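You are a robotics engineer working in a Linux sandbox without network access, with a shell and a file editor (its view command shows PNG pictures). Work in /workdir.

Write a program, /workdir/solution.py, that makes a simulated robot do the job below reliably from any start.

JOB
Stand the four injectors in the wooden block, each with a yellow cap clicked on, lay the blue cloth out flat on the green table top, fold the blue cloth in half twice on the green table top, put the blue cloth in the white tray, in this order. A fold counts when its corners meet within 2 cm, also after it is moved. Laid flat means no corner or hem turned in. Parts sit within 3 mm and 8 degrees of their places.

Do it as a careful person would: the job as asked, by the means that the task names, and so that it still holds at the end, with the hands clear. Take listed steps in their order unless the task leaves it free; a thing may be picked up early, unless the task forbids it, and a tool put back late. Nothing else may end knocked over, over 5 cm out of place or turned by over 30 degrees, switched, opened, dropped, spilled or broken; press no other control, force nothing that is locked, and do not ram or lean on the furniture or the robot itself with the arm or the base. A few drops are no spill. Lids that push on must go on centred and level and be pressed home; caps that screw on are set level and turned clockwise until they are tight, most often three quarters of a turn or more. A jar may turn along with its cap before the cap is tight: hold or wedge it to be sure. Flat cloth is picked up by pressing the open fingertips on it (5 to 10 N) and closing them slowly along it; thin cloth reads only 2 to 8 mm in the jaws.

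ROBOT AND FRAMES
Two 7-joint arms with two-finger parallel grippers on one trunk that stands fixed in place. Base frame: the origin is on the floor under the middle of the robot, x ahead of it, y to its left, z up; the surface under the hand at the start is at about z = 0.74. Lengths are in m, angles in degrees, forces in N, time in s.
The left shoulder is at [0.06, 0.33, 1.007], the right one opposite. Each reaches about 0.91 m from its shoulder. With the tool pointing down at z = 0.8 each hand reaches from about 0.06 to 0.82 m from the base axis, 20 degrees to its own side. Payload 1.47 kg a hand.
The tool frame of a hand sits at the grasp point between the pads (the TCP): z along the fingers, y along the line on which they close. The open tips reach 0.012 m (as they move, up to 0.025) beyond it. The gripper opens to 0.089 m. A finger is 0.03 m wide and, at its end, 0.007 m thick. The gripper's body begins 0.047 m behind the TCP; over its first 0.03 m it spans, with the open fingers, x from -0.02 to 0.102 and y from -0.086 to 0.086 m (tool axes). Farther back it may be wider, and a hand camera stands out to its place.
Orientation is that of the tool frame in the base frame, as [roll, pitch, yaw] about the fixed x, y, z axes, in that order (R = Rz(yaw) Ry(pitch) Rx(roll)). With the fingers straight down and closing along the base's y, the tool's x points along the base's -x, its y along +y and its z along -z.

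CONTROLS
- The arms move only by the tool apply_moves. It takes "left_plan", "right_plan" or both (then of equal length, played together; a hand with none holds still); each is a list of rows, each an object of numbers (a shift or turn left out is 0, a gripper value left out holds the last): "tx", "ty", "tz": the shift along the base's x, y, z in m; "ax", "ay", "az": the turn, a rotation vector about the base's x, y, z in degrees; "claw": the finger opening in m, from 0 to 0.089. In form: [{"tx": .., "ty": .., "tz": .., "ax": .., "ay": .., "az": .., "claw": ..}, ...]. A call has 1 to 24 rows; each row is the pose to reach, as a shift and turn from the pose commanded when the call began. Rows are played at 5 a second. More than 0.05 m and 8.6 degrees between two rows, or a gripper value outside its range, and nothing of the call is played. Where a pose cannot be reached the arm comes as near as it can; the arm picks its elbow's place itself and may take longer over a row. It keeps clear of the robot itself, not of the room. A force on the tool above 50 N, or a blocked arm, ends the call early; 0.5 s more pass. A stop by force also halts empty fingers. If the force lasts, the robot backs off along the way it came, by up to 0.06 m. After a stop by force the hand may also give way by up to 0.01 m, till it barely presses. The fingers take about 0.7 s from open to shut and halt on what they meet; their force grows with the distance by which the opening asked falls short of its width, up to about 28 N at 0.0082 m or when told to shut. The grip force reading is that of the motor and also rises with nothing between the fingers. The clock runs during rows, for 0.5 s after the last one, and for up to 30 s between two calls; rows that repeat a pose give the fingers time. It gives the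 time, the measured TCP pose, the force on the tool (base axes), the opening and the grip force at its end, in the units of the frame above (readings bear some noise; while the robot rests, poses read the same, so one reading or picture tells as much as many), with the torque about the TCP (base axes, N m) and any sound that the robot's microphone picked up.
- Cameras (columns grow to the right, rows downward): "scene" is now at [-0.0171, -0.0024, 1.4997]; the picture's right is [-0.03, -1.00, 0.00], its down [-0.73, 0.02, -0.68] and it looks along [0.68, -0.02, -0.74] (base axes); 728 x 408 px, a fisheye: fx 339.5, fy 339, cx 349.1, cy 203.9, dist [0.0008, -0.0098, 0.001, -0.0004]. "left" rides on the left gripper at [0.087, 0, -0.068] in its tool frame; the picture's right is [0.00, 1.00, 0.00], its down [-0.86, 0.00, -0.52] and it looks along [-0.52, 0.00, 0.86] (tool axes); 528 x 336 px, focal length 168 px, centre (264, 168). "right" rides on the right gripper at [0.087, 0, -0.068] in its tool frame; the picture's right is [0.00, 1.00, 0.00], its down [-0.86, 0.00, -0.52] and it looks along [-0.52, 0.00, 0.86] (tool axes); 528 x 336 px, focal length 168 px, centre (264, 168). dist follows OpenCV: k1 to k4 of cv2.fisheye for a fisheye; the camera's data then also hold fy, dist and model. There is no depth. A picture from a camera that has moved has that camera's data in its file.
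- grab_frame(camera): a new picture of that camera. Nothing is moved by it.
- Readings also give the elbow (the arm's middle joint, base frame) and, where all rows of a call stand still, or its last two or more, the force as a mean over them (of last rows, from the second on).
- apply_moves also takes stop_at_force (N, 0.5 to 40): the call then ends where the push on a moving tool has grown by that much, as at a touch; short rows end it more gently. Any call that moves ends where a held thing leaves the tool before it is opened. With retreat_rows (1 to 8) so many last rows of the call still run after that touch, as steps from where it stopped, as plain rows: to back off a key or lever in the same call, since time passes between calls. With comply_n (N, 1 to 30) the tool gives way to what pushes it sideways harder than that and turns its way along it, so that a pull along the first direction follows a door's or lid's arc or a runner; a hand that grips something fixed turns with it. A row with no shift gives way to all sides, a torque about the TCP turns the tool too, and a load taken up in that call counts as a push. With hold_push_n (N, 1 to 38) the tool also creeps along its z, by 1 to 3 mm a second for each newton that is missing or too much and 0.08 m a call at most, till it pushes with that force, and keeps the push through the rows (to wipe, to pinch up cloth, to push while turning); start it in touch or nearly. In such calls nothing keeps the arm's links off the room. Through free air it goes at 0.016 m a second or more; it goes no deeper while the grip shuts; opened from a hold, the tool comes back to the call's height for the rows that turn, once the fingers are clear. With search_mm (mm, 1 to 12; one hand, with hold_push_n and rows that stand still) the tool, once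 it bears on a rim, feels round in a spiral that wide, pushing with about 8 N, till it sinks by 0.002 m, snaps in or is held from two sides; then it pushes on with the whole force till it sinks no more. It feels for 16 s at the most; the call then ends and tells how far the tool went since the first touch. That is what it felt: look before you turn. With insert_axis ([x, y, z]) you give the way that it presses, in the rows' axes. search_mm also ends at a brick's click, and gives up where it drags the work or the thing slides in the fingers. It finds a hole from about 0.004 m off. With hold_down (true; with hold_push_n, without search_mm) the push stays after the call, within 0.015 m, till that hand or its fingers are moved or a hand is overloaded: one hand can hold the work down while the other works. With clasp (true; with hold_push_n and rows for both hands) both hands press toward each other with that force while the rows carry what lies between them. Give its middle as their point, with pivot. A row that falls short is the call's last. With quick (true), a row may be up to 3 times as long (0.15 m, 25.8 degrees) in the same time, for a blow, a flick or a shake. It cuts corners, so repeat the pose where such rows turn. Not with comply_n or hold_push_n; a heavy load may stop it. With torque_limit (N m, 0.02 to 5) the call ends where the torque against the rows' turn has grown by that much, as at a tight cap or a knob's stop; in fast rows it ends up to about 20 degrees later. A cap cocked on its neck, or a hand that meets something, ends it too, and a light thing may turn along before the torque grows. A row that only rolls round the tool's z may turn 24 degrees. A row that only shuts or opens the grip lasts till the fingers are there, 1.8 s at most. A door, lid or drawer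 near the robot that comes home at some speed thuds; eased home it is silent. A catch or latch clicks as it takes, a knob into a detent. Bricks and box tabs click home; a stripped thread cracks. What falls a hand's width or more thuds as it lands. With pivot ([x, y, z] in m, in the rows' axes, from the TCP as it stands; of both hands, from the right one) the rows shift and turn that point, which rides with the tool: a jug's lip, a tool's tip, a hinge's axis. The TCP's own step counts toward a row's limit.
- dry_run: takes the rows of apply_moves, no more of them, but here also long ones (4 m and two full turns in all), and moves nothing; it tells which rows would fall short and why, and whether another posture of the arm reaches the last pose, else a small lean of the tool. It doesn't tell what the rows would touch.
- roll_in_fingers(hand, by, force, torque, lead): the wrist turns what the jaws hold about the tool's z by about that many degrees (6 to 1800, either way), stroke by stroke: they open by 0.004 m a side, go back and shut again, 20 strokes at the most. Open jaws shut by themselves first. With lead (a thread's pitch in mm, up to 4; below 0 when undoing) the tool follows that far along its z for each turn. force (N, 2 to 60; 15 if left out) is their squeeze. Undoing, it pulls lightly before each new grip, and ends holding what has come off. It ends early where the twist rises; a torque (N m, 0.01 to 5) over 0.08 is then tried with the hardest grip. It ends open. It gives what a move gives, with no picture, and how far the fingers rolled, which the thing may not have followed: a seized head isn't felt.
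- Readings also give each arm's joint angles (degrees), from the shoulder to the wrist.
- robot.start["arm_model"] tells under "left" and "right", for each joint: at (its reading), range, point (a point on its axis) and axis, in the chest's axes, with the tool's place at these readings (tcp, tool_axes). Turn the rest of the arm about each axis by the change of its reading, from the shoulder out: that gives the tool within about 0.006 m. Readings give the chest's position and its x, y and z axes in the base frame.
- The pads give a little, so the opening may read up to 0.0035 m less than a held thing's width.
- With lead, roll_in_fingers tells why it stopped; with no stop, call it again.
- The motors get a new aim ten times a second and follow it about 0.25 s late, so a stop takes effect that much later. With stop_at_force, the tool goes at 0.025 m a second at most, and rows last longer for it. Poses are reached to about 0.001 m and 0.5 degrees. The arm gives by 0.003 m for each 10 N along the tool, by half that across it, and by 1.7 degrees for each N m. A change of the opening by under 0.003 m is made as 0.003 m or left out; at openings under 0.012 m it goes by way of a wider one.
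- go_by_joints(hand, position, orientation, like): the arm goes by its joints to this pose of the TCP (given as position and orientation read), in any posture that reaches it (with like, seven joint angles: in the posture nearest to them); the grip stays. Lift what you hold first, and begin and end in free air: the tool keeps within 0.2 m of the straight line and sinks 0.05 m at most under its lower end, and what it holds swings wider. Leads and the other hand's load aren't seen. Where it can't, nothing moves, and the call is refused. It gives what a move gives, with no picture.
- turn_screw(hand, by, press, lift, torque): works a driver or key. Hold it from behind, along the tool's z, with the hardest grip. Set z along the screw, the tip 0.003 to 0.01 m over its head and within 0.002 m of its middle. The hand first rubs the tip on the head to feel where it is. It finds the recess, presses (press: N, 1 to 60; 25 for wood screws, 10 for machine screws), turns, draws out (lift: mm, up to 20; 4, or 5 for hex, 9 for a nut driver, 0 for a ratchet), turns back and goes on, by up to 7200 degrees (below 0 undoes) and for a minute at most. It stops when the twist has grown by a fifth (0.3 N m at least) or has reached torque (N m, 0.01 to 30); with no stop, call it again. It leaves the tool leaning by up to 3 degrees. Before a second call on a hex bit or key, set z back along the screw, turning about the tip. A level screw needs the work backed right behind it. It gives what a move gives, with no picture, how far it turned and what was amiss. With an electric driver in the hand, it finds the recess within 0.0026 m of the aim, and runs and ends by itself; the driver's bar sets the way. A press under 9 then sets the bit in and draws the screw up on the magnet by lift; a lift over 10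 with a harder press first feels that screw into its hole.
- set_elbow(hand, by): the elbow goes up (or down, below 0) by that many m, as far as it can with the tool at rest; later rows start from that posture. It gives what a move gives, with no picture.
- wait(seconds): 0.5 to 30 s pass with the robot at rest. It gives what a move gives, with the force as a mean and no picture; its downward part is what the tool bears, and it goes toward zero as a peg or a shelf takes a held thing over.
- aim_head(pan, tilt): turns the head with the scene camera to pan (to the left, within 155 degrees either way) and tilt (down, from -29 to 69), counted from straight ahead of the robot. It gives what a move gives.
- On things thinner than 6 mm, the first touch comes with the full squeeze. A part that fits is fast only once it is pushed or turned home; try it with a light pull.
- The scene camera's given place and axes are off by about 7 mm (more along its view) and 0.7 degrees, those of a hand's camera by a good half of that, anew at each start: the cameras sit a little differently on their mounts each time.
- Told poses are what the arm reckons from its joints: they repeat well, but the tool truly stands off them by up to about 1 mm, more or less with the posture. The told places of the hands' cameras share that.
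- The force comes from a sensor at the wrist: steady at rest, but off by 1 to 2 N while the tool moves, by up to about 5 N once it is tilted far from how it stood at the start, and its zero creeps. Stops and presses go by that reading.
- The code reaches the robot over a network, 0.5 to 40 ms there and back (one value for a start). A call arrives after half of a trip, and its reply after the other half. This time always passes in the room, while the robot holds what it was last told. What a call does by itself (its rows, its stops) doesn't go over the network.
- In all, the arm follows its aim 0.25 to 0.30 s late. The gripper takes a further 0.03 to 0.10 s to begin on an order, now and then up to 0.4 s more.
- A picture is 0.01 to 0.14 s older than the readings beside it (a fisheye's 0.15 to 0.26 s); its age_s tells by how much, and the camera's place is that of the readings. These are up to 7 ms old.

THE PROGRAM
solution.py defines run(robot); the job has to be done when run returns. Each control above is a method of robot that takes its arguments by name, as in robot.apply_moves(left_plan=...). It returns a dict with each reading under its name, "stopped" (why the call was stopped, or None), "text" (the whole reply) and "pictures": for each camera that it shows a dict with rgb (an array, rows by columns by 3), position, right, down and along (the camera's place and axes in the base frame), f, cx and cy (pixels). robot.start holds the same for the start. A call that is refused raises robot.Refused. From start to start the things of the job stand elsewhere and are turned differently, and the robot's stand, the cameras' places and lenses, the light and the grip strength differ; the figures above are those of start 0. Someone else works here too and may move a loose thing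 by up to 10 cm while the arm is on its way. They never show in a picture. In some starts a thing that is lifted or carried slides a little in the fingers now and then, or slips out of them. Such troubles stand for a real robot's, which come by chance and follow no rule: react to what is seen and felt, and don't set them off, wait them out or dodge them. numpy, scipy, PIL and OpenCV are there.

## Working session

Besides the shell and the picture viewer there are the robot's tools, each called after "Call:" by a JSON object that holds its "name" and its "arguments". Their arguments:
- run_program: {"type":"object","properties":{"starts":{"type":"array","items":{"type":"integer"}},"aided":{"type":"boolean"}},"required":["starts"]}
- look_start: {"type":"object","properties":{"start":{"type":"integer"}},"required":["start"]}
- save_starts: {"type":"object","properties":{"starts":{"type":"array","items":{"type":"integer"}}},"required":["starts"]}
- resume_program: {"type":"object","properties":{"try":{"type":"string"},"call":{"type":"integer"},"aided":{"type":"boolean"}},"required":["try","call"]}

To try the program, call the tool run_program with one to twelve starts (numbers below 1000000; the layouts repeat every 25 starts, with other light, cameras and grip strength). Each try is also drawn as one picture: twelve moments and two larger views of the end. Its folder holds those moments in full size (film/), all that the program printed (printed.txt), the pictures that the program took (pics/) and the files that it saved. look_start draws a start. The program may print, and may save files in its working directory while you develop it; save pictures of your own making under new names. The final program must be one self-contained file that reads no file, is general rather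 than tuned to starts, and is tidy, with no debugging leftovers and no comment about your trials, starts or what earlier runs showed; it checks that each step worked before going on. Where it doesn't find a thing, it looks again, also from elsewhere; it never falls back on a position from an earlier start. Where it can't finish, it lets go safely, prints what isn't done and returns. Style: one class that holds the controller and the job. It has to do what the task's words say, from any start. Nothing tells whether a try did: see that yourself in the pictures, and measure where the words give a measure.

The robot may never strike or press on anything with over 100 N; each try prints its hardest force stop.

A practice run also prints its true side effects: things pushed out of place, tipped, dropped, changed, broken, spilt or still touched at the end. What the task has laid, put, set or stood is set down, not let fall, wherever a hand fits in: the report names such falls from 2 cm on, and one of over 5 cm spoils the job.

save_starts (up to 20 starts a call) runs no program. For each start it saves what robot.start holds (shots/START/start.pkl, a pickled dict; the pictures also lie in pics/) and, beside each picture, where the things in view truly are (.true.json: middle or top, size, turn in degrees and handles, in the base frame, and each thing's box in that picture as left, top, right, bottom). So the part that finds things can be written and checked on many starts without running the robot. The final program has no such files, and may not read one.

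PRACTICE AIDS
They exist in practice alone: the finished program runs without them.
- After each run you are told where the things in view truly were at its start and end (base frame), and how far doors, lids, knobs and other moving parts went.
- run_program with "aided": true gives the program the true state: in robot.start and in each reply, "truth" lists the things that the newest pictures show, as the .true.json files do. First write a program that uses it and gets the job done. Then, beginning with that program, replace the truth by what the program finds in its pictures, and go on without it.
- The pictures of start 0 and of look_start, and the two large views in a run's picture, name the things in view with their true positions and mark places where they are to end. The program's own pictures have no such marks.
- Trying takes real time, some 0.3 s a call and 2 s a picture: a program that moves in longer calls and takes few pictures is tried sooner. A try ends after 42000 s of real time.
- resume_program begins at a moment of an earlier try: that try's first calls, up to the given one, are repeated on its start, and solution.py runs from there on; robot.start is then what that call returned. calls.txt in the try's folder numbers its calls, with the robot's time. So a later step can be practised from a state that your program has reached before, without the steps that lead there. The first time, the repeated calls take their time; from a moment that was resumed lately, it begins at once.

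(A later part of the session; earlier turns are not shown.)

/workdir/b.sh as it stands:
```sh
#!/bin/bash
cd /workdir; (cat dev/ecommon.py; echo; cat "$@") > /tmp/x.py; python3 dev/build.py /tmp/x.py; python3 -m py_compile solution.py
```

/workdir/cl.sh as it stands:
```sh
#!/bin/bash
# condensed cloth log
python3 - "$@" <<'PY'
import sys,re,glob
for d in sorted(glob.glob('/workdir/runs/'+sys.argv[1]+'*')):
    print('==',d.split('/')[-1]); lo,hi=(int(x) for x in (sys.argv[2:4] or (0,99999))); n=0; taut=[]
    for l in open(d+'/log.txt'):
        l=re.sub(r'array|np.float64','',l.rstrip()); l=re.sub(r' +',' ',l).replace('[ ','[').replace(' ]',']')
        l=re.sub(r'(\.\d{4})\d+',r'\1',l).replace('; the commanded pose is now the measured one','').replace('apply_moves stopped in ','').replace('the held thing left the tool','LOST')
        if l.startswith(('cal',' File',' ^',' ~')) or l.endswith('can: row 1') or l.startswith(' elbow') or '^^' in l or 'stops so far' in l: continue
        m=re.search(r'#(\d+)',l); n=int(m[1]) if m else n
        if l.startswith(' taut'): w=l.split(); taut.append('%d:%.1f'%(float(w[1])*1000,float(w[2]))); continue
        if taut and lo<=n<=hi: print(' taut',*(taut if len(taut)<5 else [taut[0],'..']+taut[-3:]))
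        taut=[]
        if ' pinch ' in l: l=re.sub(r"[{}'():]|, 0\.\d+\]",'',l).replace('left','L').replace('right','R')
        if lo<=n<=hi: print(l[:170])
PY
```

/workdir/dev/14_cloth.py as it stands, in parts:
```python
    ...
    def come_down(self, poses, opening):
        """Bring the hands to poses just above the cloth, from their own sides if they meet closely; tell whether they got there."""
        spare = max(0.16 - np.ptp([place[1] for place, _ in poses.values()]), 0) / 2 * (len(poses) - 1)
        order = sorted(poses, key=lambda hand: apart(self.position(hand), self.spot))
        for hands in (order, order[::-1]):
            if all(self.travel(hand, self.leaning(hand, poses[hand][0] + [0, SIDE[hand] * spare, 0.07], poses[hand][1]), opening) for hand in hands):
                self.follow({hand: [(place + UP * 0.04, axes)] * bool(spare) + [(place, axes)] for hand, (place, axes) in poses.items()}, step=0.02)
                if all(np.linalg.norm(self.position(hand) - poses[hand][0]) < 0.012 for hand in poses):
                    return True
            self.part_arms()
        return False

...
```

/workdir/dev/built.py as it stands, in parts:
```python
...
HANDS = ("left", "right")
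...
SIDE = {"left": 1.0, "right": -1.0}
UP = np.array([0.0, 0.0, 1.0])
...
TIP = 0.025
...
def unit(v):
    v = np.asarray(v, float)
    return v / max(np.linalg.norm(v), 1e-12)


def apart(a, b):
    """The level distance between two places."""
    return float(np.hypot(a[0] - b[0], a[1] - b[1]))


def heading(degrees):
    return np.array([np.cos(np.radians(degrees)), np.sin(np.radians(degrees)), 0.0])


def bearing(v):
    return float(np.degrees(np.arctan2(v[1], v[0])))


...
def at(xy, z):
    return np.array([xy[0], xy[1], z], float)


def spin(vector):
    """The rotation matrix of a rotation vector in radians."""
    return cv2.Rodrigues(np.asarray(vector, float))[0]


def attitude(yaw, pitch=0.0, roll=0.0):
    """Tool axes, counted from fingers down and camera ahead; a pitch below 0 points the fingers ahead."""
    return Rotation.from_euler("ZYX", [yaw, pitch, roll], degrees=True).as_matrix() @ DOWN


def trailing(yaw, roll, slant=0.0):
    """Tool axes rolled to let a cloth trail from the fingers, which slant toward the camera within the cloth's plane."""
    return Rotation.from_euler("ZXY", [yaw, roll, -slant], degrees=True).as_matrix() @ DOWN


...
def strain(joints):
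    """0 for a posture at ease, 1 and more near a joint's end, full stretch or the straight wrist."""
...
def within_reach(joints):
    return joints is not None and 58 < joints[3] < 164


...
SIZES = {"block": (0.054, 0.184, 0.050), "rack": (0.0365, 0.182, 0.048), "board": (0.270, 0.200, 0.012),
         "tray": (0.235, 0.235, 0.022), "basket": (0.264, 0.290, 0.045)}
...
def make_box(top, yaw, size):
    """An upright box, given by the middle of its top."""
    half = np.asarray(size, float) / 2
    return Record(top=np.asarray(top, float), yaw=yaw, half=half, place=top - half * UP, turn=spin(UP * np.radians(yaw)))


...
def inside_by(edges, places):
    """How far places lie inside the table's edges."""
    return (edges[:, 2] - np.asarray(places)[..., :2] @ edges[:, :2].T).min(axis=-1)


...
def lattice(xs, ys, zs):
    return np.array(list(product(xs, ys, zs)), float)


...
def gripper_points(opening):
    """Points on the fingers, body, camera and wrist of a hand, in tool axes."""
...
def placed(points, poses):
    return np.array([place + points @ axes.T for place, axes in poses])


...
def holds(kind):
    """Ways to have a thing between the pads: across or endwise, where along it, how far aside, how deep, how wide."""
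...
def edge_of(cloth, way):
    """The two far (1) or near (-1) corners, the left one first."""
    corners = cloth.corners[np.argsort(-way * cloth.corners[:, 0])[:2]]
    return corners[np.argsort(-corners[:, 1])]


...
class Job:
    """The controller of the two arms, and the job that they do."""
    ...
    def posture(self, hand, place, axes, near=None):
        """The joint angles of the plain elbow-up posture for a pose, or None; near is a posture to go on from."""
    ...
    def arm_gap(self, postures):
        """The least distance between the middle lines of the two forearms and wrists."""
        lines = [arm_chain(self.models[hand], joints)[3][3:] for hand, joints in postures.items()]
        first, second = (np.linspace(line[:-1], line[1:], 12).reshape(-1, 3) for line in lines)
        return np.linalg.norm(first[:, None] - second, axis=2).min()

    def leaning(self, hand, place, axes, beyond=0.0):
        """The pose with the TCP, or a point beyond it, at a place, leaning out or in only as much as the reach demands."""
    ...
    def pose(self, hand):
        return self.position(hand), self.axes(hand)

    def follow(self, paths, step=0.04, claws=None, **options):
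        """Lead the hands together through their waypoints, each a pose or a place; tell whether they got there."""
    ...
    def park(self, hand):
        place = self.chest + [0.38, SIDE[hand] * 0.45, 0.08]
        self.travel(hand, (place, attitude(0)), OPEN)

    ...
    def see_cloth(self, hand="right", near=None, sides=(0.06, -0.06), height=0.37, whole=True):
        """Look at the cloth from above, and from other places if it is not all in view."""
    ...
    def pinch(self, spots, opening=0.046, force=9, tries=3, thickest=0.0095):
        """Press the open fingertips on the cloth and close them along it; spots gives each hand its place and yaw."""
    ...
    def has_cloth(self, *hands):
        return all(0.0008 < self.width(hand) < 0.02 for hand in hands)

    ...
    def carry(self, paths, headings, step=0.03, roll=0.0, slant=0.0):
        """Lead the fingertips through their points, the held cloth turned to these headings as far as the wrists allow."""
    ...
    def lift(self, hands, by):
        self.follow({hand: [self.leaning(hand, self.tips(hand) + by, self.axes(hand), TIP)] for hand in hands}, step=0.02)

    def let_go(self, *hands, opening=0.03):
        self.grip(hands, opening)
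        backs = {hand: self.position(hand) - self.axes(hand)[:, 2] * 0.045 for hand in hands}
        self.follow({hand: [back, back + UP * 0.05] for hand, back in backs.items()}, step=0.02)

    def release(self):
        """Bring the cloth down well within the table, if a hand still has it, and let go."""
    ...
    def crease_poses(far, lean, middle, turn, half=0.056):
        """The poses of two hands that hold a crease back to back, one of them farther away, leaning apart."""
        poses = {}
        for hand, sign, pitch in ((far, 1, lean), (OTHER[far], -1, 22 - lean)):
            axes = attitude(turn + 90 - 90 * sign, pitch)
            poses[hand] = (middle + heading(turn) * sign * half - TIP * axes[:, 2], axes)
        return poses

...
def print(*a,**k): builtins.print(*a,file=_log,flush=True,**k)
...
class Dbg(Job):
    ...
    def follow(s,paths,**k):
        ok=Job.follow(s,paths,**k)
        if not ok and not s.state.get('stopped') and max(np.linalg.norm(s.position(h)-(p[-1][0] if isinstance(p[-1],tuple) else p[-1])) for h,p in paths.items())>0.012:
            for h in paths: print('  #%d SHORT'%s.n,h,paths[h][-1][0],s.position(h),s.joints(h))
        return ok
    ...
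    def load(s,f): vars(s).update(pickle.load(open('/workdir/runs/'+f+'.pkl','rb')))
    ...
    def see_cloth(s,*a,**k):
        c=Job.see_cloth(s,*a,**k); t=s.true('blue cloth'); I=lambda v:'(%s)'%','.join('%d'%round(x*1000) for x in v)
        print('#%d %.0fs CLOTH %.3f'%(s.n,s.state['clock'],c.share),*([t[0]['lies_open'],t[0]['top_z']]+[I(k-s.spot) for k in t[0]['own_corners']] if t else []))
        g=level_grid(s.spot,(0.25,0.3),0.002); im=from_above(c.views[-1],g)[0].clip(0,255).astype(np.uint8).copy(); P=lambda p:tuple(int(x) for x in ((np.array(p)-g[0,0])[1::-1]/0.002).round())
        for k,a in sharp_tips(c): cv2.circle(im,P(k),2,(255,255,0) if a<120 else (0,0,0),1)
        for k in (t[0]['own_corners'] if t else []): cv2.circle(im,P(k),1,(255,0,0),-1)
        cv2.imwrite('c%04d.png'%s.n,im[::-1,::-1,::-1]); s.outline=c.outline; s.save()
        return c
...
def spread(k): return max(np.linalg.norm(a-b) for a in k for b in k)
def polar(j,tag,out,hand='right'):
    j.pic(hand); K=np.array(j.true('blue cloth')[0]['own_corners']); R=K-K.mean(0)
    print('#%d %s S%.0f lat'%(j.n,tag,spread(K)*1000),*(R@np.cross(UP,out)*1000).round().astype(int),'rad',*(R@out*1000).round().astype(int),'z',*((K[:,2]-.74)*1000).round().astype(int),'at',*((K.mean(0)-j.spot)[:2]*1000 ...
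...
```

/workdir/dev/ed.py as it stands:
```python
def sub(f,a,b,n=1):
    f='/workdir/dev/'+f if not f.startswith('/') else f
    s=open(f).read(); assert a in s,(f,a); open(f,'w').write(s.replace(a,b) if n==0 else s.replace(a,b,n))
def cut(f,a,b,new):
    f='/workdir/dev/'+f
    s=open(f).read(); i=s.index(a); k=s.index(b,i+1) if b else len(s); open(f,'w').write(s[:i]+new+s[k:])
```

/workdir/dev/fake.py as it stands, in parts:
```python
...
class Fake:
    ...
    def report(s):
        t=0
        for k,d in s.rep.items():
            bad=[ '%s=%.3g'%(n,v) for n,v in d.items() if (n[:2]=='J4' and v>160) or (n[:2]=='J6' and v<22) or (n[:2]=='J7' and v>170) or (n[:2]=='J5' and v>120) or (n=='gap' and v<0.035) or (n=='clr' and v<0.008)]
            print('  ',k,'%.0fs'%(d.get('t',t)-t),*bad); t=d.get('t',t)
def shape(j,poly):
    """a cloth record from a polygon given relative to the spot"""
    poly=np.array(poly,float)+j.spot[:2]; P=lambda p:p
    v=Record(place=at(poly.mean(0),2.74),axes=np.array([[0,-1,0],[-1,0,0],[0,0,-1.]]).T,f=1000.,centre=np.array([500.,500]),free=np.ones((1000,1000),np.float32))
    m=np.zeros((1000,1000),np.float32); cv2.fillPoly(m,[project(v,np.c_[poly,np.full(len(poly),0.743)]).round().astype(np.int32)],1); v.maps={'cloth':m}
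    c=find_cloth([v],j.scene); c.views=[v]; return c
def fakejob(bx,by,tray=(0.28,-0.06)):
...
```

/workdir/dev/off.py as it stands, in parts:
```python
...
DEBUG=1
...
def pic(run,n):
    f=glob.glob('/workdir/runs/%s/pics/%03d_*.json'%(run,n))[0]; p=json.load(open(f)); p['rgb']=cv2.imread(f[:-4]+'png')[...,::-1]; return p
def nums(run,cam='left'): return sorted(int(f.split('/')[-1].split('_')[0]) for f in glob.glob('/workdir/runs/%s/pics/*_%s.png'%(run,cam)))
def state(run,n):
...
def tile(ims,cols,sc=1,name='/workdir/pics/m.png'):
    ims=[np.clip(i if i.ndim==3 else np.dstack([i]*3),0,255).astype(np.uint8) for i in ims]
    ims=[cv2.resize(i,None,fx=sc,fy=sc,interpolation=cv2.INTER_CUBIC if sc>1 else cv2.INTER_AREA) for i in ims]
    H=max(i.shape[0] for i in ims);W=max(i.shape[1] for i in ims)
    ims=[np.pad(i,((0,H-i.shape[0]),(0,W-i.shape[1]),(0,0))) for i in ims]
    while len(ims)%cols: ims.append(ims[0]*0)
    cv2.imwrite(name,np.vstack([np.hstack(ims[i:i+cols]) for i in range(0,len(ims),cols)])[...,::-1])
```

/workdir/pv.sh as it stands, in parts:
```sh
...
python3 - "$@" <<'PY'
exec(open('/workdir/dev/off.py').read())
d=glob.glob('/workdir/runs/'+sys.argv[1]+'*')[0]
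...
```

```bash
cd /workdir && cat > /tmp/t.py <<'EOF'
exec(open('dev/off.py').read())
from scipy.spatial import cKDTree
j=Job(R)
def P(mid,turn,half,leans,sp=45):
    o={}
    for h,l in zip(HANDS,leans):
        a=attitude(turn+SIDE[h]*sp,l); o[h]=(mid+heading(turn+90)*SIDE[h]*half-TIP*a[:,2],a)
    return o
def gap(p,w):
    B=[placed(gripper_points(w),[p[h]])[0] for h in HANDS]; return cKDTree(B[0]).query(B[1])[0].min()
print('old',[round(gap(j.crease_poses('right',11,np.zeros(3),0),w),3) for w in (0,0.068)])
for sp in (45,55):
  for l in (12,16,20,24): print(sp,l,[round(gap(P(np.zeros(3),0,0.057,(l,l),sp),w),3) for w in (0,0.03,0.046,0.06,0.07)])
for turn,mid in ((90,(0.473,0.075,0.74)),(70,(0.5,0.05,0.74)),(70,(0.5,0.0,0.9)),(30,(0.5,-0.05,1.04)),(0,(0.55,-0.06,1.04)),(0,(0.34,-0.06,0.89)),(0,(0.48,-0.06,0.75))):
    p=P(np.array(mid),turn,0.057,(20,20)); q={h:j.posture(h,*p[h]) for h in HANDS}; print(turn,mid,*[None if q[h] is None else q[h].round() for h in HANDS],round(j.arm_gap(q),3))
EOF
python3 /tmp/t.py; grep -n -A22 "def gripper_points" dev/03_shapes.py
```

```text
old [np.float64(0.031), np.float64(0.031)]
45 12 [np.float64(0.03), np.float64(0.03), np.float64(0.025), np.float64(0.016), np.float64(0.009)]
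45 16 [np.float64(0.037), np.float64(0.037), np.float64(0.032), np.float64(0.023), np.float64(0.017)]
45 20 [np.float64(0.045), np.float64(0.045), np.float64(0.038), np.float64(0.029), np.float64(0.024)]
45 24 [np.float64(0.052), np.float64(0.052), np.float64(0.045), np.float64(0.036), np.float64(0.03)]
55 12 [np.float64(0.028), np.float64(0.028), np.float64(0.028), np.float64(0.028), np.float64(0.028)]
55 16 [np.float64(0.04), np.float64(0.04), np.float64(0.04), np.float64(0.04), np.float64(0.04)]
55 20 [np.float64(0.053), np.float64(0.053), np.float64(0.053), np.float64(0.051), np.float64(0.046)]
55 24 [np.float64(0.066), np.float64(0.066), np.float64(0.058), np.float64(0.052), np.float64(0.048)]
90 (0.473, 0.075, 0.74) [ 45.  13.   0. 147.  65.   0. 115.] [41. 69.  0. 41. -1. 90. -3.] 0.182
70 (0.5, 0.05, 0.74) [ 36.  16.   0. 140.  57.  11.  96.] [35. 64.  0. 50.  3. 86.  9.] 0.196
70 (0.5, 0.0, 0.9) [ 36.  -4.   0. 135.  18.  33. 137.] [ 31.  48.   0.  52.   2. 100.   6.] 0.195
30 (0.5, -0.05, 1.04) [ 30.   4.   0. 100.  20.  72.  99.] [ 20.  26.   0.  65.  12. 105.  36.] 0.199
0 (0.55, -0.06, 1.04) [25. 32.  0. 59. 19. 96. 71.] [15. 21.  0. 75. 17. 95. 60.] 0.199
0 (0.34, -0.06, 0.89) [ 40.  -2.   0. 129.  24.  57.  71.] [ 25. -14.   0. 141.  21.  62.  58.] 0.199
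0 (0.48, -0.06, 0.75) [ 31.  32.   0. 107.  26.  49.  57.] [ 19.  24.   0. 119.  24.  48.  46.] 0.199
```

```bash
cd /workdir && cat > /tmp/t.py <<'EOF'
exec(open('dev/off.py').read())
j=Job(R)
def P(mid,turn,half,l,sp=55):
    o={}
    for h,l in zip(HANDS,(l,27-l)):
        a=attitude(turn+SIDE[h]*sp,l); o[h]=(mid+heading(turn+90)*SIDE[h]*half-TIP*a[:,2],a)
    return o
def eff(p):
    q={h:j.posture(h,*p[h]) for h in HANDS}
    if any(v is None for v in q.values()): return 9
    return max((0.185-j.arm_gap(q))/0.035,*(strain(v)+(not within_reach(v)) for v in q.values()))
for bx,by in product((.38,.43,.48,.58),(.225,.325,.425)):
    spot=np.array([bx+.015,by-.335,.74]); out=[]
    for t in (0,15,30):
      best=[]
      for e,s in product((1,-1),(1,)):
        o=[]
        for x,y,l in product((0,0.03,0.06),(-0.15,-0.1,-0.05,0,0.05),(-5,2,9,16,23,30)):
            turn=e*(90-t*s); c=spot+[-0.155+0.0775*np.cos(np.radians(t))+0.155*np.sin(np.radians(t))+x,y,0]
            o.append((max(eff(P(c+heading(turn)*0.135+UP*z,turn,0.057,l)) for z in (0,)),x,y,l))
        best.append('%+d: %.2f x%.2f y%.2f l%d'%(e,*min(o)))
      out.append('t%d '%t+' '.join(best))
    lay=min((max(eff(P(spot+[x,y,z],0,0.057,l)) for x,z in ((0.05,0.28),(-0.16,0.15),(-0.02,0))),y,l) for y in (-0.05,0,0.05) for l in (6,13,20))
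    print(bx,by,' | '.join(out),'lay %.2f %.2f %d'%lay)
EOF
python3 /tmp/t.py
```

```text
0.38 0.225 t0 +1: 0.63 x0.03 y-0.15 l2 -1: 2.39 x0.06 y0.00 l-5 | t15 +1: 1.07 x0.03 y0.05 l2 -1: 1.00 x0.06 y0.00 l-5 | t30 +1: 0.70 x0.03 y0.00 l2 -1: 0.72 x0.03 y0.00 l-5 lay 0.98 0.05 20
0.38 0.325 t0 +1: 0.84 x0.00 y-0.15 l-5 -1: 1.06 x0.00 y0.05 l30 | t15 +1: 1.02 x0.00 y0.00 l2 -1: 1.00 x0.06 y-0.10 l-5 | t30 +1: 0.70 x0.03 y-0.10 l2 -1: 0.72 x0.03 y-0.10 l-5 lay 0.80 0.00 20
0.38 0.425 t0 +1: 1.02 x0.03 y-0.15 l2 -1: 0.84 x0.00 y0.05 l30 | t15 +1: 1.02 x0.00 y-0.10 l2 -1: 1.05 x0.03 y-0.05 l23 | t30 +1: 0.82 x0.03 y0.00 l30 -1: 0.68 x0.06 y0.05 l23 lay 0.90 -0.05 6
0.43 0.225 t0 +1: 0.68 x0.00 y-0.15 l2 -1: 1.27 x0.06 y0.00 l-5 | t15 +1: 1.06 x0.06 y0.00 l9 -1: 1.06 x0.00 y0.00 l-5 | t30 +1: 0.64 x0.06 y-0.10 l9 -1: 0.80 x0.03 y0.05 l-5 lay 0.77 0.05 6
0.43 0.325 t0 +1: 0.84 x0.00 y-0.15 l2 -1: 1.13 x0.00 y0.05 l23 | t15 +1: 1.06 x0.06 y-0.10 l9 -1: 1.06 x0.00 y-0.10 l-5 | t30 +1: 0.66 x0.00 y-0.10 l2 -1: 0.80 x0.03 y-0.05 l-5 lay 0.62 0.00 13
0.43 0.425 t0 +1: 1.08 x0.00 y-0.15 l2 -1: 0.93 x0.03 y0.05 l23 | t15 +1: 1.08 x0.00 y0.00 l30 -1: 1.01 x0.03 y0.00 l23 | t30 +1: 0.89 x0.03 y-0.05 l30 -1: 0.70 x0.00 y0.05 l23 lay 0.70 -0.05 6
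0.48 0.225 t0 +1: 0.79 x0.03 y-0.15 l9 -1: 1.37 x0.06 y0.05 l-5 | t15 +1: 1.04 x0.03 y-0.05 l9 -1: 1.07 x0.00 y0.05 l-5 | t30 +1: 0.58 x0.03 y-0.10 l9 -1: 1.65 x0.00 y0.05 l-5 lay 0.49 0.05 6
0.48 0.325 t0 +1: 0.98 x0.00 y-0.15 l2 -1: 1.37 x0.06 y-0.05 l-5 | t15 +1: 1.04 x0.03 y-0.15 l9 -1: 1.07 x0.00 y-0.05 l-5 | t30 +1: 0.76 x0.00 y-0.15 l9 -1: 0.86 x0.03 y0.00 l-5 lay 0.40 0.00 13
0.48 0.425 t0 +1: 1.26 x0.03 y-0.15 l9 -1: 0.99 x0.00 y0.05 l23 | t15 +1: 1.18 x0.03 y-0.05 l30 -1: 1.07 x0.03 y0.05 l16 | t30 +1: 0.94 x0.03 y-0.10 l30 -1: 0.86 x0.03 y-0.10 l-5 lay 0.45 -0.05 20
0.58 0.225 t0 +1: 0.93 x0.00 y-0.15 l9 -1: 1.82 x0.00 y0.05 l-5 | t15 +1: 1.01 x0.00 y-0.10 l16 -1: 9.00 x0.00 y-0.15 l-5 | t30 +1: 0.85 x0.00 y-0.15 l23 -1: 9.00 x0.00 y-0.15 l-5 lay 9.00 -0.05 6
0.58 0.325 t0 +1: 1.14 x0.00 y-0.15 l9 -1: 1.46 x0.00 y0.00 l-5 | t15 +1: 1.35 x0.00 y-0.05 l30 -1: 1.27 x0.00 y0.05 l-5 | t30 +1: 1.03 x0.00 y-0.15 l30 -1: 2.25 x0.00 y0.05 l-5 lay 9.00 -0.05 6
0.58 0.425 t0 +1: 1.59 x0.03 y-0.10 l30 -1: 1.18 x0.00 y0.05 l16 | t15 +1: 1.35 x0.00 y-0.15 l30 -1: 1.27 x0.00 y-0.05 l-5 | t30 +1: 2.16 x0.00 y-0.15 l30 -1: 1.01 x0.00 y0.05 l-5 lay 9.00 -0.05 6
```

```bash
cd /workdir && cp dev/15_folding.py dev/old15c.txt && ./cl.sh 041_start126 150 176 && cat > dev/15_folding.py <<'EOF'

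    # ------------------------------------------------------------------ folding the cloth

    @staticmethod
    def end_poses(middle, turn, lean, bow=0, half=0.057):
        """The poses of the hands, leaning apart, on the corners of the doubled cloth's end, which points in a direction."""
        poses = {}
        for hand, pitch in zip(HANDS, (lean, 28 - lean)):
            axes = spin(heading(turn - 90) * np.radians(bow)) @ attitude(turn + SIDE[hand] * 53, pitch)
            poses[hand] = (middle + heading(turn + 90) * SIDE[hand] * half - TIP * axes[:, 2], axes)
        return poses

    def effort(self, poses):
        """How hard it is for the two arms to take these poses, and to keep clear of each other."""
        postures = {hand: self.posture(hand, *pose) for hand, pose in poses.items()}
        if any(joints is None for joints in postures.values()):
            return 10.0
        return max(0.8, (0.185 - self.arm_gap(postures)) / 0.035, *(strain(joints) + (not within_reach(joints)) for joints in postures.values()))

    def easiest_end(self, middle, turn):
        """The effort to take up the doubled cloth by an end, which end (1 for the left one), and the left hand's lean."""
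        return min((self.effort(self.end_poses(middle + heading(turn + 90 * end) * 0.135, turn + 90 * end, lean)) + abs(lean - 14) / 100 - 0.1 * end, end, lean)
                   for end, lean in product((1, -1), range(-6, 35, 5)))

    def first_fold(self, cloth):
        """Lift the cloth by the middles of two sides, and draw it on doubled over the table's edge, with the crease ahead."""
        brink = self.spot[0] - inside_by(self.scene.edges, self.spot)

        def cost(end):
            comb = {hand: self.leaning(hand, at([brink - 0.03, end[1] + SIDE[hand] * 0.137], end[2] + 0.1), trailing(-90, -22), TIP) for hand in HANDS}
            return self.easiest_end(end - [0.06, 0, 0], 0)[0] + 0.5 * self.effort(comb) + apart(end, self.spot)

        end = min(self.spot + lattice((0, 0.03, 0.06, 0.09), np.arange(-0.18, 0.05, 0.02), [0]), key=cost)
        if DEBUG: print('  fold1', end - self.spot, '%.2f' % cost(end))
        left, right = (edge_of(cloth, 1) + edge_of(cloth, -1)) / 2
        along = unit(right - left)
        self.facing, headings = dict.fromkeys(HANDS, 0), dict.fromkeys(HANDS, -90)
        if not self.pinch({"left": (left + along * 0.018, bearing(along)), "right": (right - along * 0.018, bearing(along))}):
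            return False
        half = apart(*map(self.tips, HANDS)) / 2
        self.lift(HANDS, UP * 0.08)
        path = [(brink - end[0] - 0.03, 0.19), (brink - end[0] - 0.03, 0.1), (-0.1, 0.065), (-0.04, 0.025), (0, 0.011)]
        if not self.carry({hand: [end + [x, SIDE[hand] * half, z] for x, z in path] for hand in HANDS}, headings, 0.025, -22):
            return False
        self.let_go(*HANDS, opening=0.022)
        return True

    def second_fold(self, cloth):
        """Let the doubled cloth hang from one end, lay out its lower half, and bring the held end back on to the free one."""
        far, near = edge_of(cloth, 1), edge_of(cloth, -1)
        turn = bearing(far[0] + near[0] - far[1] - near[1]) - 90
        cost, end, lean = self.easiest_end(at(cloth.middle, self.scene.table), turn)
        turn += 90 * end
        tips = (near[0], far[0]) if end > 0 else (far[1], near[1])
        if DEBUG: print('  fold2', end, lean, '%.2f' % cost)
        spots = {hand: (tip - heading(turn + SIDE[hand] * 45) * self.v["depth"], turn + SIDE[hand] * 53, [pitch])
                 for hand, tip, pitch in zip(HANDS, tips, (lean, 28 - lean))}
        if not self.pinch(spots, self.v["opening"], self.v["force"], 1, 0.015):
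            return None
        left, right = map(self.tips, HANDS)
        middle, half = (left + right) / 2, apart(left, right) / 2
        goal = self.spot + [0, -0.02, 0]

        def lead(stops):
            poses = [min((self.end_poses(*stop, bow, half) for bow in range(0, 40, 6)), key=self.effort) for stop in stops]
            return self.follow({hand: [pose[hand] for pose in poses] for hand in HANDS}, step=0.025) and self.has_cloth(*HANDS)

        self.cl("pinched")
        lead([(middle - heading(turn) * 0.02 + UP * 0.04, turn, lean), (at(cloth.middle, goal[2] + 0.3), turn * 0.8, lean), (goal + [0.09, 0, 0.315], 0, 14)])
        self.cl("hang")
        for path in self.v["path"]:
            lead([(goal + [x, 0, z], 0, 14) for x, z in path])
            self.cl("lay")
        self.let_go(*HANDS, opening=self.v["wide"])
        self.cl("free")
        return True

    def put_in_tray(self, cloth, way):
        """Take the folded cloth by its four corners, draw it over the tray's rim and lay it in."""
        tray, table = self.scene.boxes["tray"], self.scene.table
        tip = max(cloth.corners, key=lambda corner: corner @ heading(way))
        way = bearing(tip - cloth.middle)
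        self.facing["left"] = 0
        self.pinch({"left": (tip - heading(way) * self.v["depth4"], way)}, self.v["opening4"], self.v["force"], 1, 0.02)
        self.cl("four")
        middle, along = at(tray.top, table), heading(tray.yaw + 90)
        stops = [(at(tip, table + 0.02), way), (middle + tray.turn @ [-0.03, -0.24, 0.04], 35), (middle + tray.turn @ [0.015, -0.15, 0.05], 60),
                 (middle + tray.turn @ [0.02, 0.03, 0.05], tray.yaw + 90), (middle + tray.turn @ [-0.025, 0.075, 0.03], tray.yaw + 110), (middle + tray.turn @ [-0.032, 0.075, 0.012], tray.yaw + 112)]
        for group in (stops[:3], stops[3:4], stops[4:]):
            self.follow({"left": [self.leaning("left", point, attitude(yaw), TIP) for point, yaw in group]}, step=0.022)
            self.cl("drag")
        self.let_go("left", opening=self.v["wide"])
EOF
cat > dev/e29.py <<'EOF'
V=dict(depth=0.028,opening=0.058,force=8,wide=0.036,depth4=0.026,opening4=0.07,path=[[(0,0.26),(-0.189,0.135)],[(-0.125,0.135)],[(-0.04,0.055),(0,0.009)]],stage=0,stop=9)
def run(robot):
    j=Dbg(robot); j.load('041_start126/st176'); j.scene.views=[]
    N=int(os.getcwd().split('/')[-1].split('_')[0]); v=eval(open('/workdir/q.txt').read()).get(N,{}); print(v); j.v=v=dict(V,**v)
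    def cl(tag):
        K=Dbg.cl(j,tag); j.pic('left'); print('     tips',*[((j.tips(h)-j.spot)*1000).round().astype(int) for h in HANDS],'S%.0f'%(spread(K)*1000) if K is not None else '')
    j.cl=cl; j.save=lambda:0
    try:
        if v['stage']<1: j.first_fold(j.see_cloth()); j.release()
        if v['stage']<2: j.second_fold(j.see_cloth()); j.release()
        if v['stop']<2: return
        c=j.see_cloth(); j.park('right'); j.put_in_tray(c,45)
        t=j.scene.boxes['tray']; c=j.see_cloth('left',t.top,(0,),0.25,False); o=(c.outline-t.top)@t.turn; print('tray',*(np.r_[o.min(0)[:2],o.max(0)[:2]]*1000).round().astype(int))
        polar(j,'end',heading(t.yaw+112),'left')
    except Exception:
        import traceback; print(traceback.format_exc())
EOF
echo "{}" > q.txt; ./b.sh dev/e29.py; cat > dev/r6.py <<'EOF'
exec(open('dev/off.py').read()); exec(open('dev/fake.py').read())
exec(open('dev/e29.py').read().split('def run')[0])
import builtins
def print(*a,**k):
    if not str(a[0]).strip().startswith('#'): builtins.print(*a,end=';')
h=.155
for bx,by,tx,ty,yaw in [pickle.load(open('data/layouts.pkl','rb'))[k] for k in (0,1,4,6,7,8,13,14)]+[(.58,.425,.88,.34,-20),(.58,.225,.86,.14,-20),(.38,.225,.66,.14,-20),(.38,.425,.66,.42,0),(.48,.425,.76,.42,0)]:
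    builtins.print('\n@',bx,by,end=' '); j,f=fakejob(bx,by); j.scene.boxes['tray']=make_box(np.array([tx,ty,.762]),yaw,SIZES['tray']); j.v=V; j.cl=lambda *a:0; j.taken=np.array([[5,5,0.]]); j.spot=np.array([bx+.015,by-.335,.74]); t0=time.time()
    j.park('left'); j.queue=[[(-h,-h),(h,-h),(h,h),(-h,h)]]; c=j.see_cloth(); 
    f.tag='f1'; lg=j.let_go; E=[]; j.let_go=lambda *a,**k:(E.append((j.tips('left')+j.tips('right'))/2-j.spot),lg(*a,**k)); j.first_fold(c); j.release(); j.queue=[np.array([(-.137,-h),(.018,-h),(.018,h),(-.137,h)])+E[0][:2]]; c=j.see_cloth()
    f.tag='f2'; e=j.second_fold(c); j.release(); j.queue=[np.array([(-.135,-.078),(.02,-.078),(.02,.078),(-.135,.078)])+E[-1][:2]]; c=j.see_cloth(); j.park('right'); f.tag='tray'; j.put_in_tray(c,45); f.report(); print('%.0f'%(time.time()-t0))
EOF
python3 dev/r6.py 2>&1 | cut -c1-330 | sed 's/  */ /g'
```

```text
== 041_start126
#158 326s CLOTH 1.036 0.99 0.751 (158,-159,6) (-158,-154,2) (-151,159,11) (161,156,1)
 flat 0.0061 [4. 5. 6. 6.] (0.4, -1)
 fold1 [0.04 0. 0.] 0.82
 #164 pinch L [0.004, 0.138, -91, 0.0027, R [0. , -0.138, -91, 0.0027
#176 378s CLOTH 0.535 0.49 0.754 (-99,-158,1) (-102,-157,6) (-101,157,11) (-102,156,5)
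mis1 0.0101
 fold2 right 18 -12 0 0.03 0.99

@ 0.429 0.426 fold1 [0. 0.04 0. ] 1.70; fold2 -1 24 1.16; swing f2 right [ 0.38 -0.45 1.09]; 17s; f1 43s; f2 60s gap=0.0116 J6r=21.9 J7r=288; tray 22s;5;
@ 0.48 0.275 fold1 [ 0. -0.18 0. ] 1.41; fold2 1 9 0.83; swing f2 left [0.38 0.45 1.09]; 17s; f1 43s; f2 58s J7l=288 gap=0.00916; tray 23s;6;
@ 0.58 0.373 fold1 [ 0. -0.18 0. ] 1.76; fold2 1 14 1.21; 17s; f1 43s; f2 55s J6l=14.8 J7l=201 gap=0.0106; tray 23s;7;
@ 0.38 0.275 fold1 [ 0.03 -0.16 0. ] 1.51; fold2 1 4 0.80; swing f2 left [0.38 0.45 1.09]; 17s; f1 43s J4r=163; f2 58s J7l=286 J4r=167 gap=0.00935; tray 24s;5;
@ 0.481 0.325 fold1 [ 0.03 -0.18 0. ] 1.52; fold2 1 9 0.95; swing f2 left [0.38 0.45 1.09]; 17s; f1 43s; f2 59s J6l=21.9 J7l=293 gap=0.0103; tray 22s;6;
@ 0.58 0.325 fold1 [ 0. -0.18 0. ] 1.60; fold2 1 14 1.04; 17s; f1 43s; f2 55s J6l=18 J7l=200 gap=0.0106; tray 23s;7;
@ 0.58 0.225 fold1 [ 0. -0.18 0. ] 1.38; fold2 1 14 0.82; UNREACH f2 left [ 0.479 -0.267 1.064] (125,14,0); swing f2 left [0.38 0.45 1.09]; 17s; f1 43s; f2 55s J7l=283 gap=0.0096; tray 23s J6l=-4.98 J7l=259 J5l=180 clr=-0.0056;7;
@ 0.48 0.275 fold1 [ 0. -0.18 0. ] 1.41; fold2 1 9 0.83; swing f2 left [0.38 0.45 1.09]; 17s; f1 43s; f2 58s J7l=288 gap=0.00916; tray 23s;6;
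@ 0.58 0.425 fold1 [ 0. -0.08 0. ] 1.94; fold2 1 34 1.46; UNREACH f2 left [0.621 0.106 1.073] (68,8,-23); UNREACH f2 left [0.601 0.105 1.062] (70,11,-18); UNREACH f2 left [0.585 0.131 0.789] (53,14,0); UNREACH f2 left [0.579 0.14 0.848] (53,14,0); UNREACH tray left [0.627 0.141 0.789] (42,-2,-2); UNREACH tray
@ 0.58 0.225 fold1 [ 0. -0.18 0. ] 1.38; fold2 1 14 0.82; UNREACH f2 left [ 0.479 -0.267 1.064] (125,14,0); swing f2 left [0.38 0.45 1.09]; 17s; f1 43s; f2 55s J7l=283 gap=0.0096; tray 23s J6l=15;6;
@ 0.38 0.225 fold1 [ 0.09 -0.16 0. ] 1.46; fold2 1 9 0.76; swing f2 left [0.38 0.45 1.09]; 17s; f1 44s J4r=161; f2 57s J7l=280 J4r=170 gap=0.00974; tray 23s;6;
@ 0.38 0.425 fold1 [0. 0.04 0. ] 1.73; fold2 -1 29 1.16; swing f2 right [ 0.38 -0.45 1.09]; 17s; f1 43s J4l=162; f2 60s gap=0.0118 J4l=166 J7r=287; tray 23s;5;
@ 0.48 0.425 fold1 [0. 0.04 0. ] 1.74; fold2 -1 19 1.30; swing f2 right [ 0.38 -0.45 1.09]; 17s; f1 43s; f2 60s gap=0.0111 J6r=16.3 J7r=289; tray 22s;6;
```

```bash
cd /workdir && cat > /tmp/t.py <<'EOF'
exec(open('dev/off.py').read())
from scipy.spatial import cKDTree
j=Job(R)
def P(mid,turn,half,leans,sp):
    a=attitude(turn+sp[0]+180,-leans[0]); b=attitude(turn-sp[1],leans[1])
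    return {h:(mid+heading(turn+90)*SIDE[h]*half-TIP*a[:,2],a) for h,a in zip(HANDS,(a,b))}
def gap(p,w):
    B=[placed(gripper_points(w),[p[h]])[0] for h in HANDS]; return cKDTree(B[0]).query(B[1])[0].min()
for sp in ((45,45),(45,55),(37,45),(37,55),(37,37),(53,53)):
  print(sp,[(l,[int(1000*gap(P(np.zeros(3),0,0.057,l,sp),w)) for w in (0,0.058)]) for l in ((14,14),(20,20),(28,0),(4,24),(30,10),(10,30))])
EOF
python3 /tmp/t.py; grep -h -A24 "def gripper_points" dev/0*.py
```

```text
(45, 45) [((14, 14), [24, 20]), ((20, 20), [35, 30]), ((28, 0), [12, 12]), ((4, 24), [38, 26]), ((30, 10), [27, 27]), ((10, 30), [47, 34])]
(45, 55) [((14, 14), [24, 24]), ((20, 20), [38, 38]), ((28, 0), [4, 4]), ((4, 24), [40, 36]), ((30, 10), [27, 27]), ((10, 30), [53, 47])]
(37, 45) [((14, 14), [29, 14]), ((20, 20), [39, 23]), ((28, 0), [11, 11]), ((4, 24), [40, 22]), ((30, 10), [30, 24]), ((10, 30), [48, 31])]
(37, 55) [((14, 14), [35, 27]), ((20, 20), [46, 36]), ((28, 0), [9, 9]), ((4, 24), [40, 30]), ((30, 10), [31, 31]), ((10, 30), [57, 40])]
(37, 37) [((14, 14), [24, 5]), ((20, 20), [33, 13]), ((28, 0), [18, 16]), ((4, 24), [33, 15]), ((30, 10), [31, 22]), ((10, 30), [40, 22])]
(53, 53) [((14, 14), [15, 15]), ((20, 20), [29, 29]), ((28, 0), [9, 9]), ((4, 24), [26, 26]), ((30, 10), [23, 23]), ((10, 30), [42, 42])]
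def gripper_points(opening):
    """Points on the fingers, body, camera and wrist of a hand, in tool axes."""
    profile = [(0, 7, 15), (4, 7, 15), (8, 7, 15), (13, 12, 15), (21, 12, 15), (29, 12, 15), (38, 13, 15),
               (45, 17, 14), (52, 26, 10), (58, 35, 9), (65, 45, 9), (80, 38, 9)]
    fingers = [(part * wide, side * (opening / 2 + out), tip_reach(opening) - back)
               for back, thick, wide in np.array(profile) / 1000 for side in (1, -1) for out in (0, thick)
               for part in (-1, -0.5, 0, 0.5, 1)]
    ring = np.array([heading(angle) for angle in range(0, 360, 18)])
    square = ring / np.abs(ring).max(axis=1, keepdims=True)
    return np.vstack([fingers, lattice(np.linspace(-0.024, 0.026, 5), np.linspace(-0.051, 0.051, 9), [-0.047]),
                      *[square * [wide, 0.052, 0] - UP * back for wide, back in ((0.029, 0.065), (0.032, 0.085), (0.037, 0.12))],
                      *[ring * wide - UP * back for wide, back in ((0.05, 0.16), (0.05, 0.21), (0.065, 0.26), (0.065, 0.31))],
                      lattice([-0.06, -0.045], [-0.02, 0, 0.02], [-0.072, -0.093, -0.115]),
                      lattice([0.068, 0.083, 0.098], np.linspace(-0.022, 0.022, 4), [-0.058, -0.09]),
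                      lattice([0.112], [-0.022, 0, 0.022], [-0.08])])


def obstacles(scene, *left_out):
    """What a hand must keep clear of: each with its distance function and its bounds."""
    boxes = {name: box for name, box in scene.boxes.items() if not any(box is other for other in left_out)}
    solid = [box for name, box in boxes.items() if name not in ("rack", "board")] + scene.heaps
    solid += rack_parts(boxes["rack"]) if "rack" in boxes else []
    if "board" in boxes:
        solid.append(make_box(boxes["board"].top - UP * 0.001, boxes["board"].yaw, SIZES["board"]))
    if "basket" in boxes:
```

```bash
cd /workdir && cat > /tmp/p.py <<'EOF'
exec(open('dev/ed.py').read())
cut('15_folding.py','    @staticmethod\n    def end_poses','    def effort','''    @staticmethod
    def end_holds(end, turn, lean):
        """The yaw and pitch of the hands, leaning apart, on the left (1) or right (-1) end of the doubled cloth."""
        near, far = HANDS[::end]
        return {near: (turn + end * 41 + 180, -lean), far: (turn - end * 53, max(30 - lean, 12))}

    def end_poses(self, middle, end, turn, lean, bow=0, half=0.057):
        """The poses of the hands on the corners of an end that points in a direction, their fingers bowed toward it."""
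        poses = {}
        for hand, hold in self.end_holds(end, turn, lean).items():
            axes = spin(heading(turn - 90) * np.radians(bow)) @ attitude(*hold)
            poses[hand] = (middle + heading(turn + 90) * SIDE[hand] * half - TIP * axes[:, 2], axes)
        return poses

''')
sub('15_folding.py','* 0.135, turn + 90 * end, lean))','* 0.135, end, turn + 90 * end, lean))')
cut('15_folding.py','        spots = {hand: (tip - heading(turn','        if not self.pinch(spots','''        holds = self.end_holds(end, turn, lean)
        spots = {hand: (tip - heading(turn + SIDE[hand] * 45) * self.v["depth"], holds[hand][0], holds[hand][1:]) for hand, tip in zip(HANDS, tips)}
''')
sub('15_folding.py','min((self.end_poses(*stop, bow, half) for bow in range(0, 40, 6)), key=self.effort) for stop in stops]','min((self.end_poses(stop, end, *hold, bow, half) for bow in range(0, 40, 6)), key=self.effort) for stop, *hold in stops]')
sub('15_folding.py','(at(cloth.middle, goal[2] + 0.3), turn * 0.8, lean), ','(at(middle, goal[2] + 0.24), turn * 0.6, lean), ')
sub('14_cloth.py','''        order = sorted(poses''','''        middle = np.mean([place for place, _ in poses.values()], axis=0)
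        above = {hand: self.leaning(hand, place + [0, SIDE[hand] * spare, 0.07] + (place - middle) * 3 * spare, axes) for hand, (place, axes) in poses.items()}
        order = sorted(poses''')
sub('14_cloth.py','self.leaning(hand, poses[hand][0] + [0, SIDE[hand] * spare, 0.07], poses[hand][1])','above[hand]')
EOF
python3 /tmp/p.py; ./b.sh dev/e29.py; python3 dev/r6.py 2>&1 | cut -c1-250 | sed 's/  */ /g'
```

```text
@ 0.429 0.426 fold1 [ 0. -0.18 0. ] 1.49; fold2 1 -1 0.85; 17s; f1 43s; f2 54s gap=0.0281; tray 22s;6;
@ 0.48 0.275 fold1 [ 0. -0.1 0. ] 1.32; fold2 1 4 0.82; 17s; f1 42s; f2 52s gap=0.0216; tray 23s;6;
@ 0.58 0.373 fold1 [ 0. -0.16 0. ] 1.96; fold2 1 19 1.39; 17s; f1 43s; f2 56s J6l=7.51 gap=0.0175; tray 23s;7;
@ 0.38 0.275 fold1 [ 0.03 -0.02 0. ] 1.43; fold2 1 -1 0.86; 17s; f1 43s J4r=162; f2 52s J4r=167 gap=0.0263; tray 24s;5;
@ 0.481 0.325 fold1 [ 0. -0.16 0. ] 1.36; fold2 1 4 0.80; 17s; f1 43s; f2 52s gap=0.0216; tray 22s;6;
@ 0.58 0.325 fold1 [ 0. -0.18 0. ] 1.57; fold2 1 14 0.99; 17s; f1 43s; f2 52s J6l=18.1 gap=0.0185; tray 23s;7;
@ 0.58 0.225 fold1 [ 0.03 -0.16 0. ] 1.27; fold2 1 14 0.71; 17s; f1 43s; f2 51s gap=0.0188; tray 23s J6l=-4.98 J7l=259 J5l=180 clr=-0.0056;6;
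@ 0.48 0.275 fold1 [ 0. -0.1 0. ] 1.32; fold2 1 4 0.82; 17s; f1 42s; f2 52s gap=0.0216; tray 23s;6;
@ 0.58 0.425 fold1 [0. 0.04 0. ] 2.04; fold2 -1 19 1.60; 17s; f1 43s; f2 56s J6r=7.34 gap=0.017; tray 22s J6l=8.01;7;
@ 0.58 0.225 fold1 [ 0.03 -0.16 0. ] 1.27; fold2 1 14 0.71; 17s; f1 43s; f2 51s gap=0.0188; tray 23s J6l=15;7;
@ 0.38 0.225 fold1 [ 0. -0.02 0. ] 1.40; fold2 1 -1 0.85; 17s; f1 42s J4r=162; f2 51s J4r=170 gap=0.0279; tray 23s;6;
@ 0.38 0.425 fold1 [ 0.03 -0.16 0. ] 1.56; fold2 1 -1 0.87; 17s; f1 43s J4r=161; f2 53s gap=0.0279 J4l=164; tray 23s;6;
@ 0.48 0.425 fold1 [0. 0.04 0. ] 1.52; fold2 -1 4 1.08; 17s; f1 43s; f2 53s gap=0.023; tray 22s;6;
```

Call:
{"name": "resume_program", "arguments": {"try": "041_start126", "call": 158, "aided": true}}

```text
start 126: the program ran to its end; ended at 489 s after 81 calls; force stops 0; side effects: none; picture: runs/052_start126/film.png
truly, at the start (base frame, m): tested injector middle [0.57, 0.344, 0.802], turned -90.0 degrees; tested injector middle [0.57, 0.298, 0.802], turned -90.0 degrees; tested injector middle [0.57, 0.252, 0.802], turned -90.0 degrees; tested injector middle [0.57, 0.206, 0.802], turned -90.0 degrees; yellow dust cap middle [0.528, 0.278, 0.759], turned -95.0 degrees; yellow dust cap middle [0.524, 0.373, 0.759], turned 161.0 degrees; yellow dust cap middle [0.529, 0.33, 0.759], turned 143.0 degrees; yellow dust cap middle [0.407, 0.355, 0.759], turned 63.0 degrees; blue cloth middle [0.413, -0.366, 0.757], its own corners [[0.519, -0.292, 0.741], [0.479, -0.402, 0.741], [0.343, -0.378, 0.741], [0.331, -0.284, 0.741]], 29% lying open; green table top top [0.67, 0.09, 0.74], turned -90.0 degrees; cloth tray top [0.74, 0.275, 0.744], turned -90.0 degrees; carrying block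 middle [0.472, 0.275, 0.777], turned -90.0 degrees; injector board middle [0.48, 0.275, 0.77], turned -90.0 degrees; red peg middle [0.685, -0.255, 0.746], turned -4.0 degrees; yellow peg middle [0.685, -0.305, 0.746], turned 5.0 degrees
truly, at the end (base frame, m): tested injector middle [0.57, 0.344, 0.802], turned -90.0 degrees; tested injector middle [0.57, 0.298, 0.802], turned -90.0 degrees; tested injector middle [0.57, 0.252, 0.802], turned -90.0 degrees; tested injector middle [0.57, 0.206, 0.802], turned -90.0 degrees; blue cloth middle [0.727, 0.249, 0.759], its own corners [[0.683, 0.37, 0.766], [0.707, 0.157, 0.747], [0.708, 0.366, 0.764], [0.707, 0.361, 0.757]], 28% lying open; green table top top [0.67, 0.09, 0.74], turned -90.0 degrees; cloth tray top [0.74, 0.275, 0.744], turned -90.0 degrees; white tray middle [0.74, 0.275, 0.751], turned -90.0 degrees; carrying block middle [0.472, 0.275, 0.777], turned -90.0 degrees; injector board middle [0.48, 0.275, 0.77], turned -90.0 degrees; folded orange t-shirt middle [0.793, 0.541, 0.769], turned -89.0 degrees; folded orange t-shirt middle [0.81, 0.546, 0.749], turned -91.0 degrees; orange t-shirt middle [0.463, 0.555, 0.783], its own corners (two of the hem, then the upper outer ends) [[0.344, 0.555, 0.749], [0.502, 0.571, 0.745], [0.364, 0.44, 0.756], [0.385, 0.636, 0.749]], the middle of its top edge [0.591, 0.484, 0.746], 14% lying open; laundry tray middle [0.47, 0.547, 0.762], turned -90.0 degrees
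```

```bash
cd /workdir; ./cl.sh 052; cat > pw.sh <<'EOF'
#!/bin/bash
# pw.sh RUN camera scale lo hi : pictures of one camera
python3 - "$@" <<'PY'
exec(open('/workdir/dev/off.py').read())
d=glob.glob('/workdir/runs/'+sys.argv[1]+'*')[0]; ims=[]
for cam in sys.argv[2].split(','):
  cam,_,r=cam.partition('=')
  fs=sorted(glob.glob(d+'/pics/*_%s.png'%cam),key=lambda f:int(f.split('/')[-1].split('_')[0]))
  for f in eval('fs[%s]'%(r or ':')):
    i=cv2.imread(f)[...,::-1]; i=i[60:300,104:424] if i.shape[0]==336 else i[100:340,220:540]
    i=np.clip(i*(130/np.percentile(i,70)),0,255).astype(np.uint8).copy(); cv2.putText(i,f.split('/')[-1][:-4],(2,12),0,0.4,(255,255,0),1); ims.append(i)
sc=float(sys.argv[3]); tile(ims,min(len(ims),int(1500/320/sc)),sc)
PY
EOF
chmod +x pw.sh; ./pw.sh 052 scene,left 0.78
```

```text
== 052_start126
{}
#6 333s CLOTH 1.037 0.99 0.751 (158,-159,6) (-158,-154,2) (-151,159,11) (161,156,1)
 fold1 [0. -0.12 0.] 1.33
 #12 pinch L [0.005, 0.139, -91, 0.0024, R [-0. , -0.137, -91, 0.0027
#25 392s CLOTH 0.530 0.51 0.754 (-141,-279,1) (-140,-276,5) (-136,36,14) (-141,38,6)
 fold2 1 4 0.81
 #31 pinch L [-0.117, 0.016, 311, 0.0057, R [-0.008, 0.012, 37, 0.0033
#32 414 pinched (-143,-262,1) (-141,-258,5) (-141,35,29) (-136,33,26) w 0.0057 0.0033
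 tips [-117 16 9] [-8 12 13] S298
#35 419 hang (93,72,30) (58,74,62) (109,56,337) (106,52,333) w 0.0036 0.0033
 tips [90 34 315] [90 -73 315] S308
#38 423 lay (21,84,4) (-56,91,1) (-167,56,152) (-170,52,149) w 0.0036 0.0033
 tips [-189 34 136] [-189 -75 135] S242
#41 425 lay (20,84,3) (-58,92,1) (-103,56,152) (-107,52,149) w 0.0036 0.0033
 tips [-126 35 134] [-125 -75 135] S196
#44 428 lay (23,91,3) (-61,91,1) (23,56,27) (19,52,24) w 0.0036 0.0033
 tips [0 34 10] [0 -74 11] S95
#48 432 free (34,82,4) (-56,90,1) (24,59,11) (26,55,7) w 0.0357 0.036
 tips [9 42 103] [8 -85 102] S90
#58 452s CLOTH 0.307 0.29 0.774 (34,82,4) (-56,90,1) (24,59,11) (26,55,7)
 #64 pinch L [0.015, 0.061, 38, 0.0036
#65 471 four (33,77,16) (-57,91,1) (21,65,30) (18,63,21) w 0.0036 0.0885
 tips [15 61 7] [-110 -401 322] S92
#68 475 drag (275,197,59) (141,188,1) (267,183,73) (266,180,63) w 0.0036 0.0885
 tips [266 176 50] [-110 -401 322] S146
#71 478 drag (267,379,58) (196,207,18) (268,364,72) (268,360,63) w 0.0036 0.0885
 tips [269 356 50] [-110 -400 322] S190
#74 480 drag (208,421,21) (216,207,7) (215,408,34) (216,405,25) w 0.0036 0.0885
 tips [218 400 12] [-110 -400 322] S215
#80 489s CLOTH 0.307 0.28 0.808 (192,420,26) (216,207,7) (217,416,24) (216,411,17)
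tray -98 -154 102 102
#81 end S215 lat -4 54 -26 -23 rad 59 -147 46 42 z 26 7 24 17 at 211 363
```

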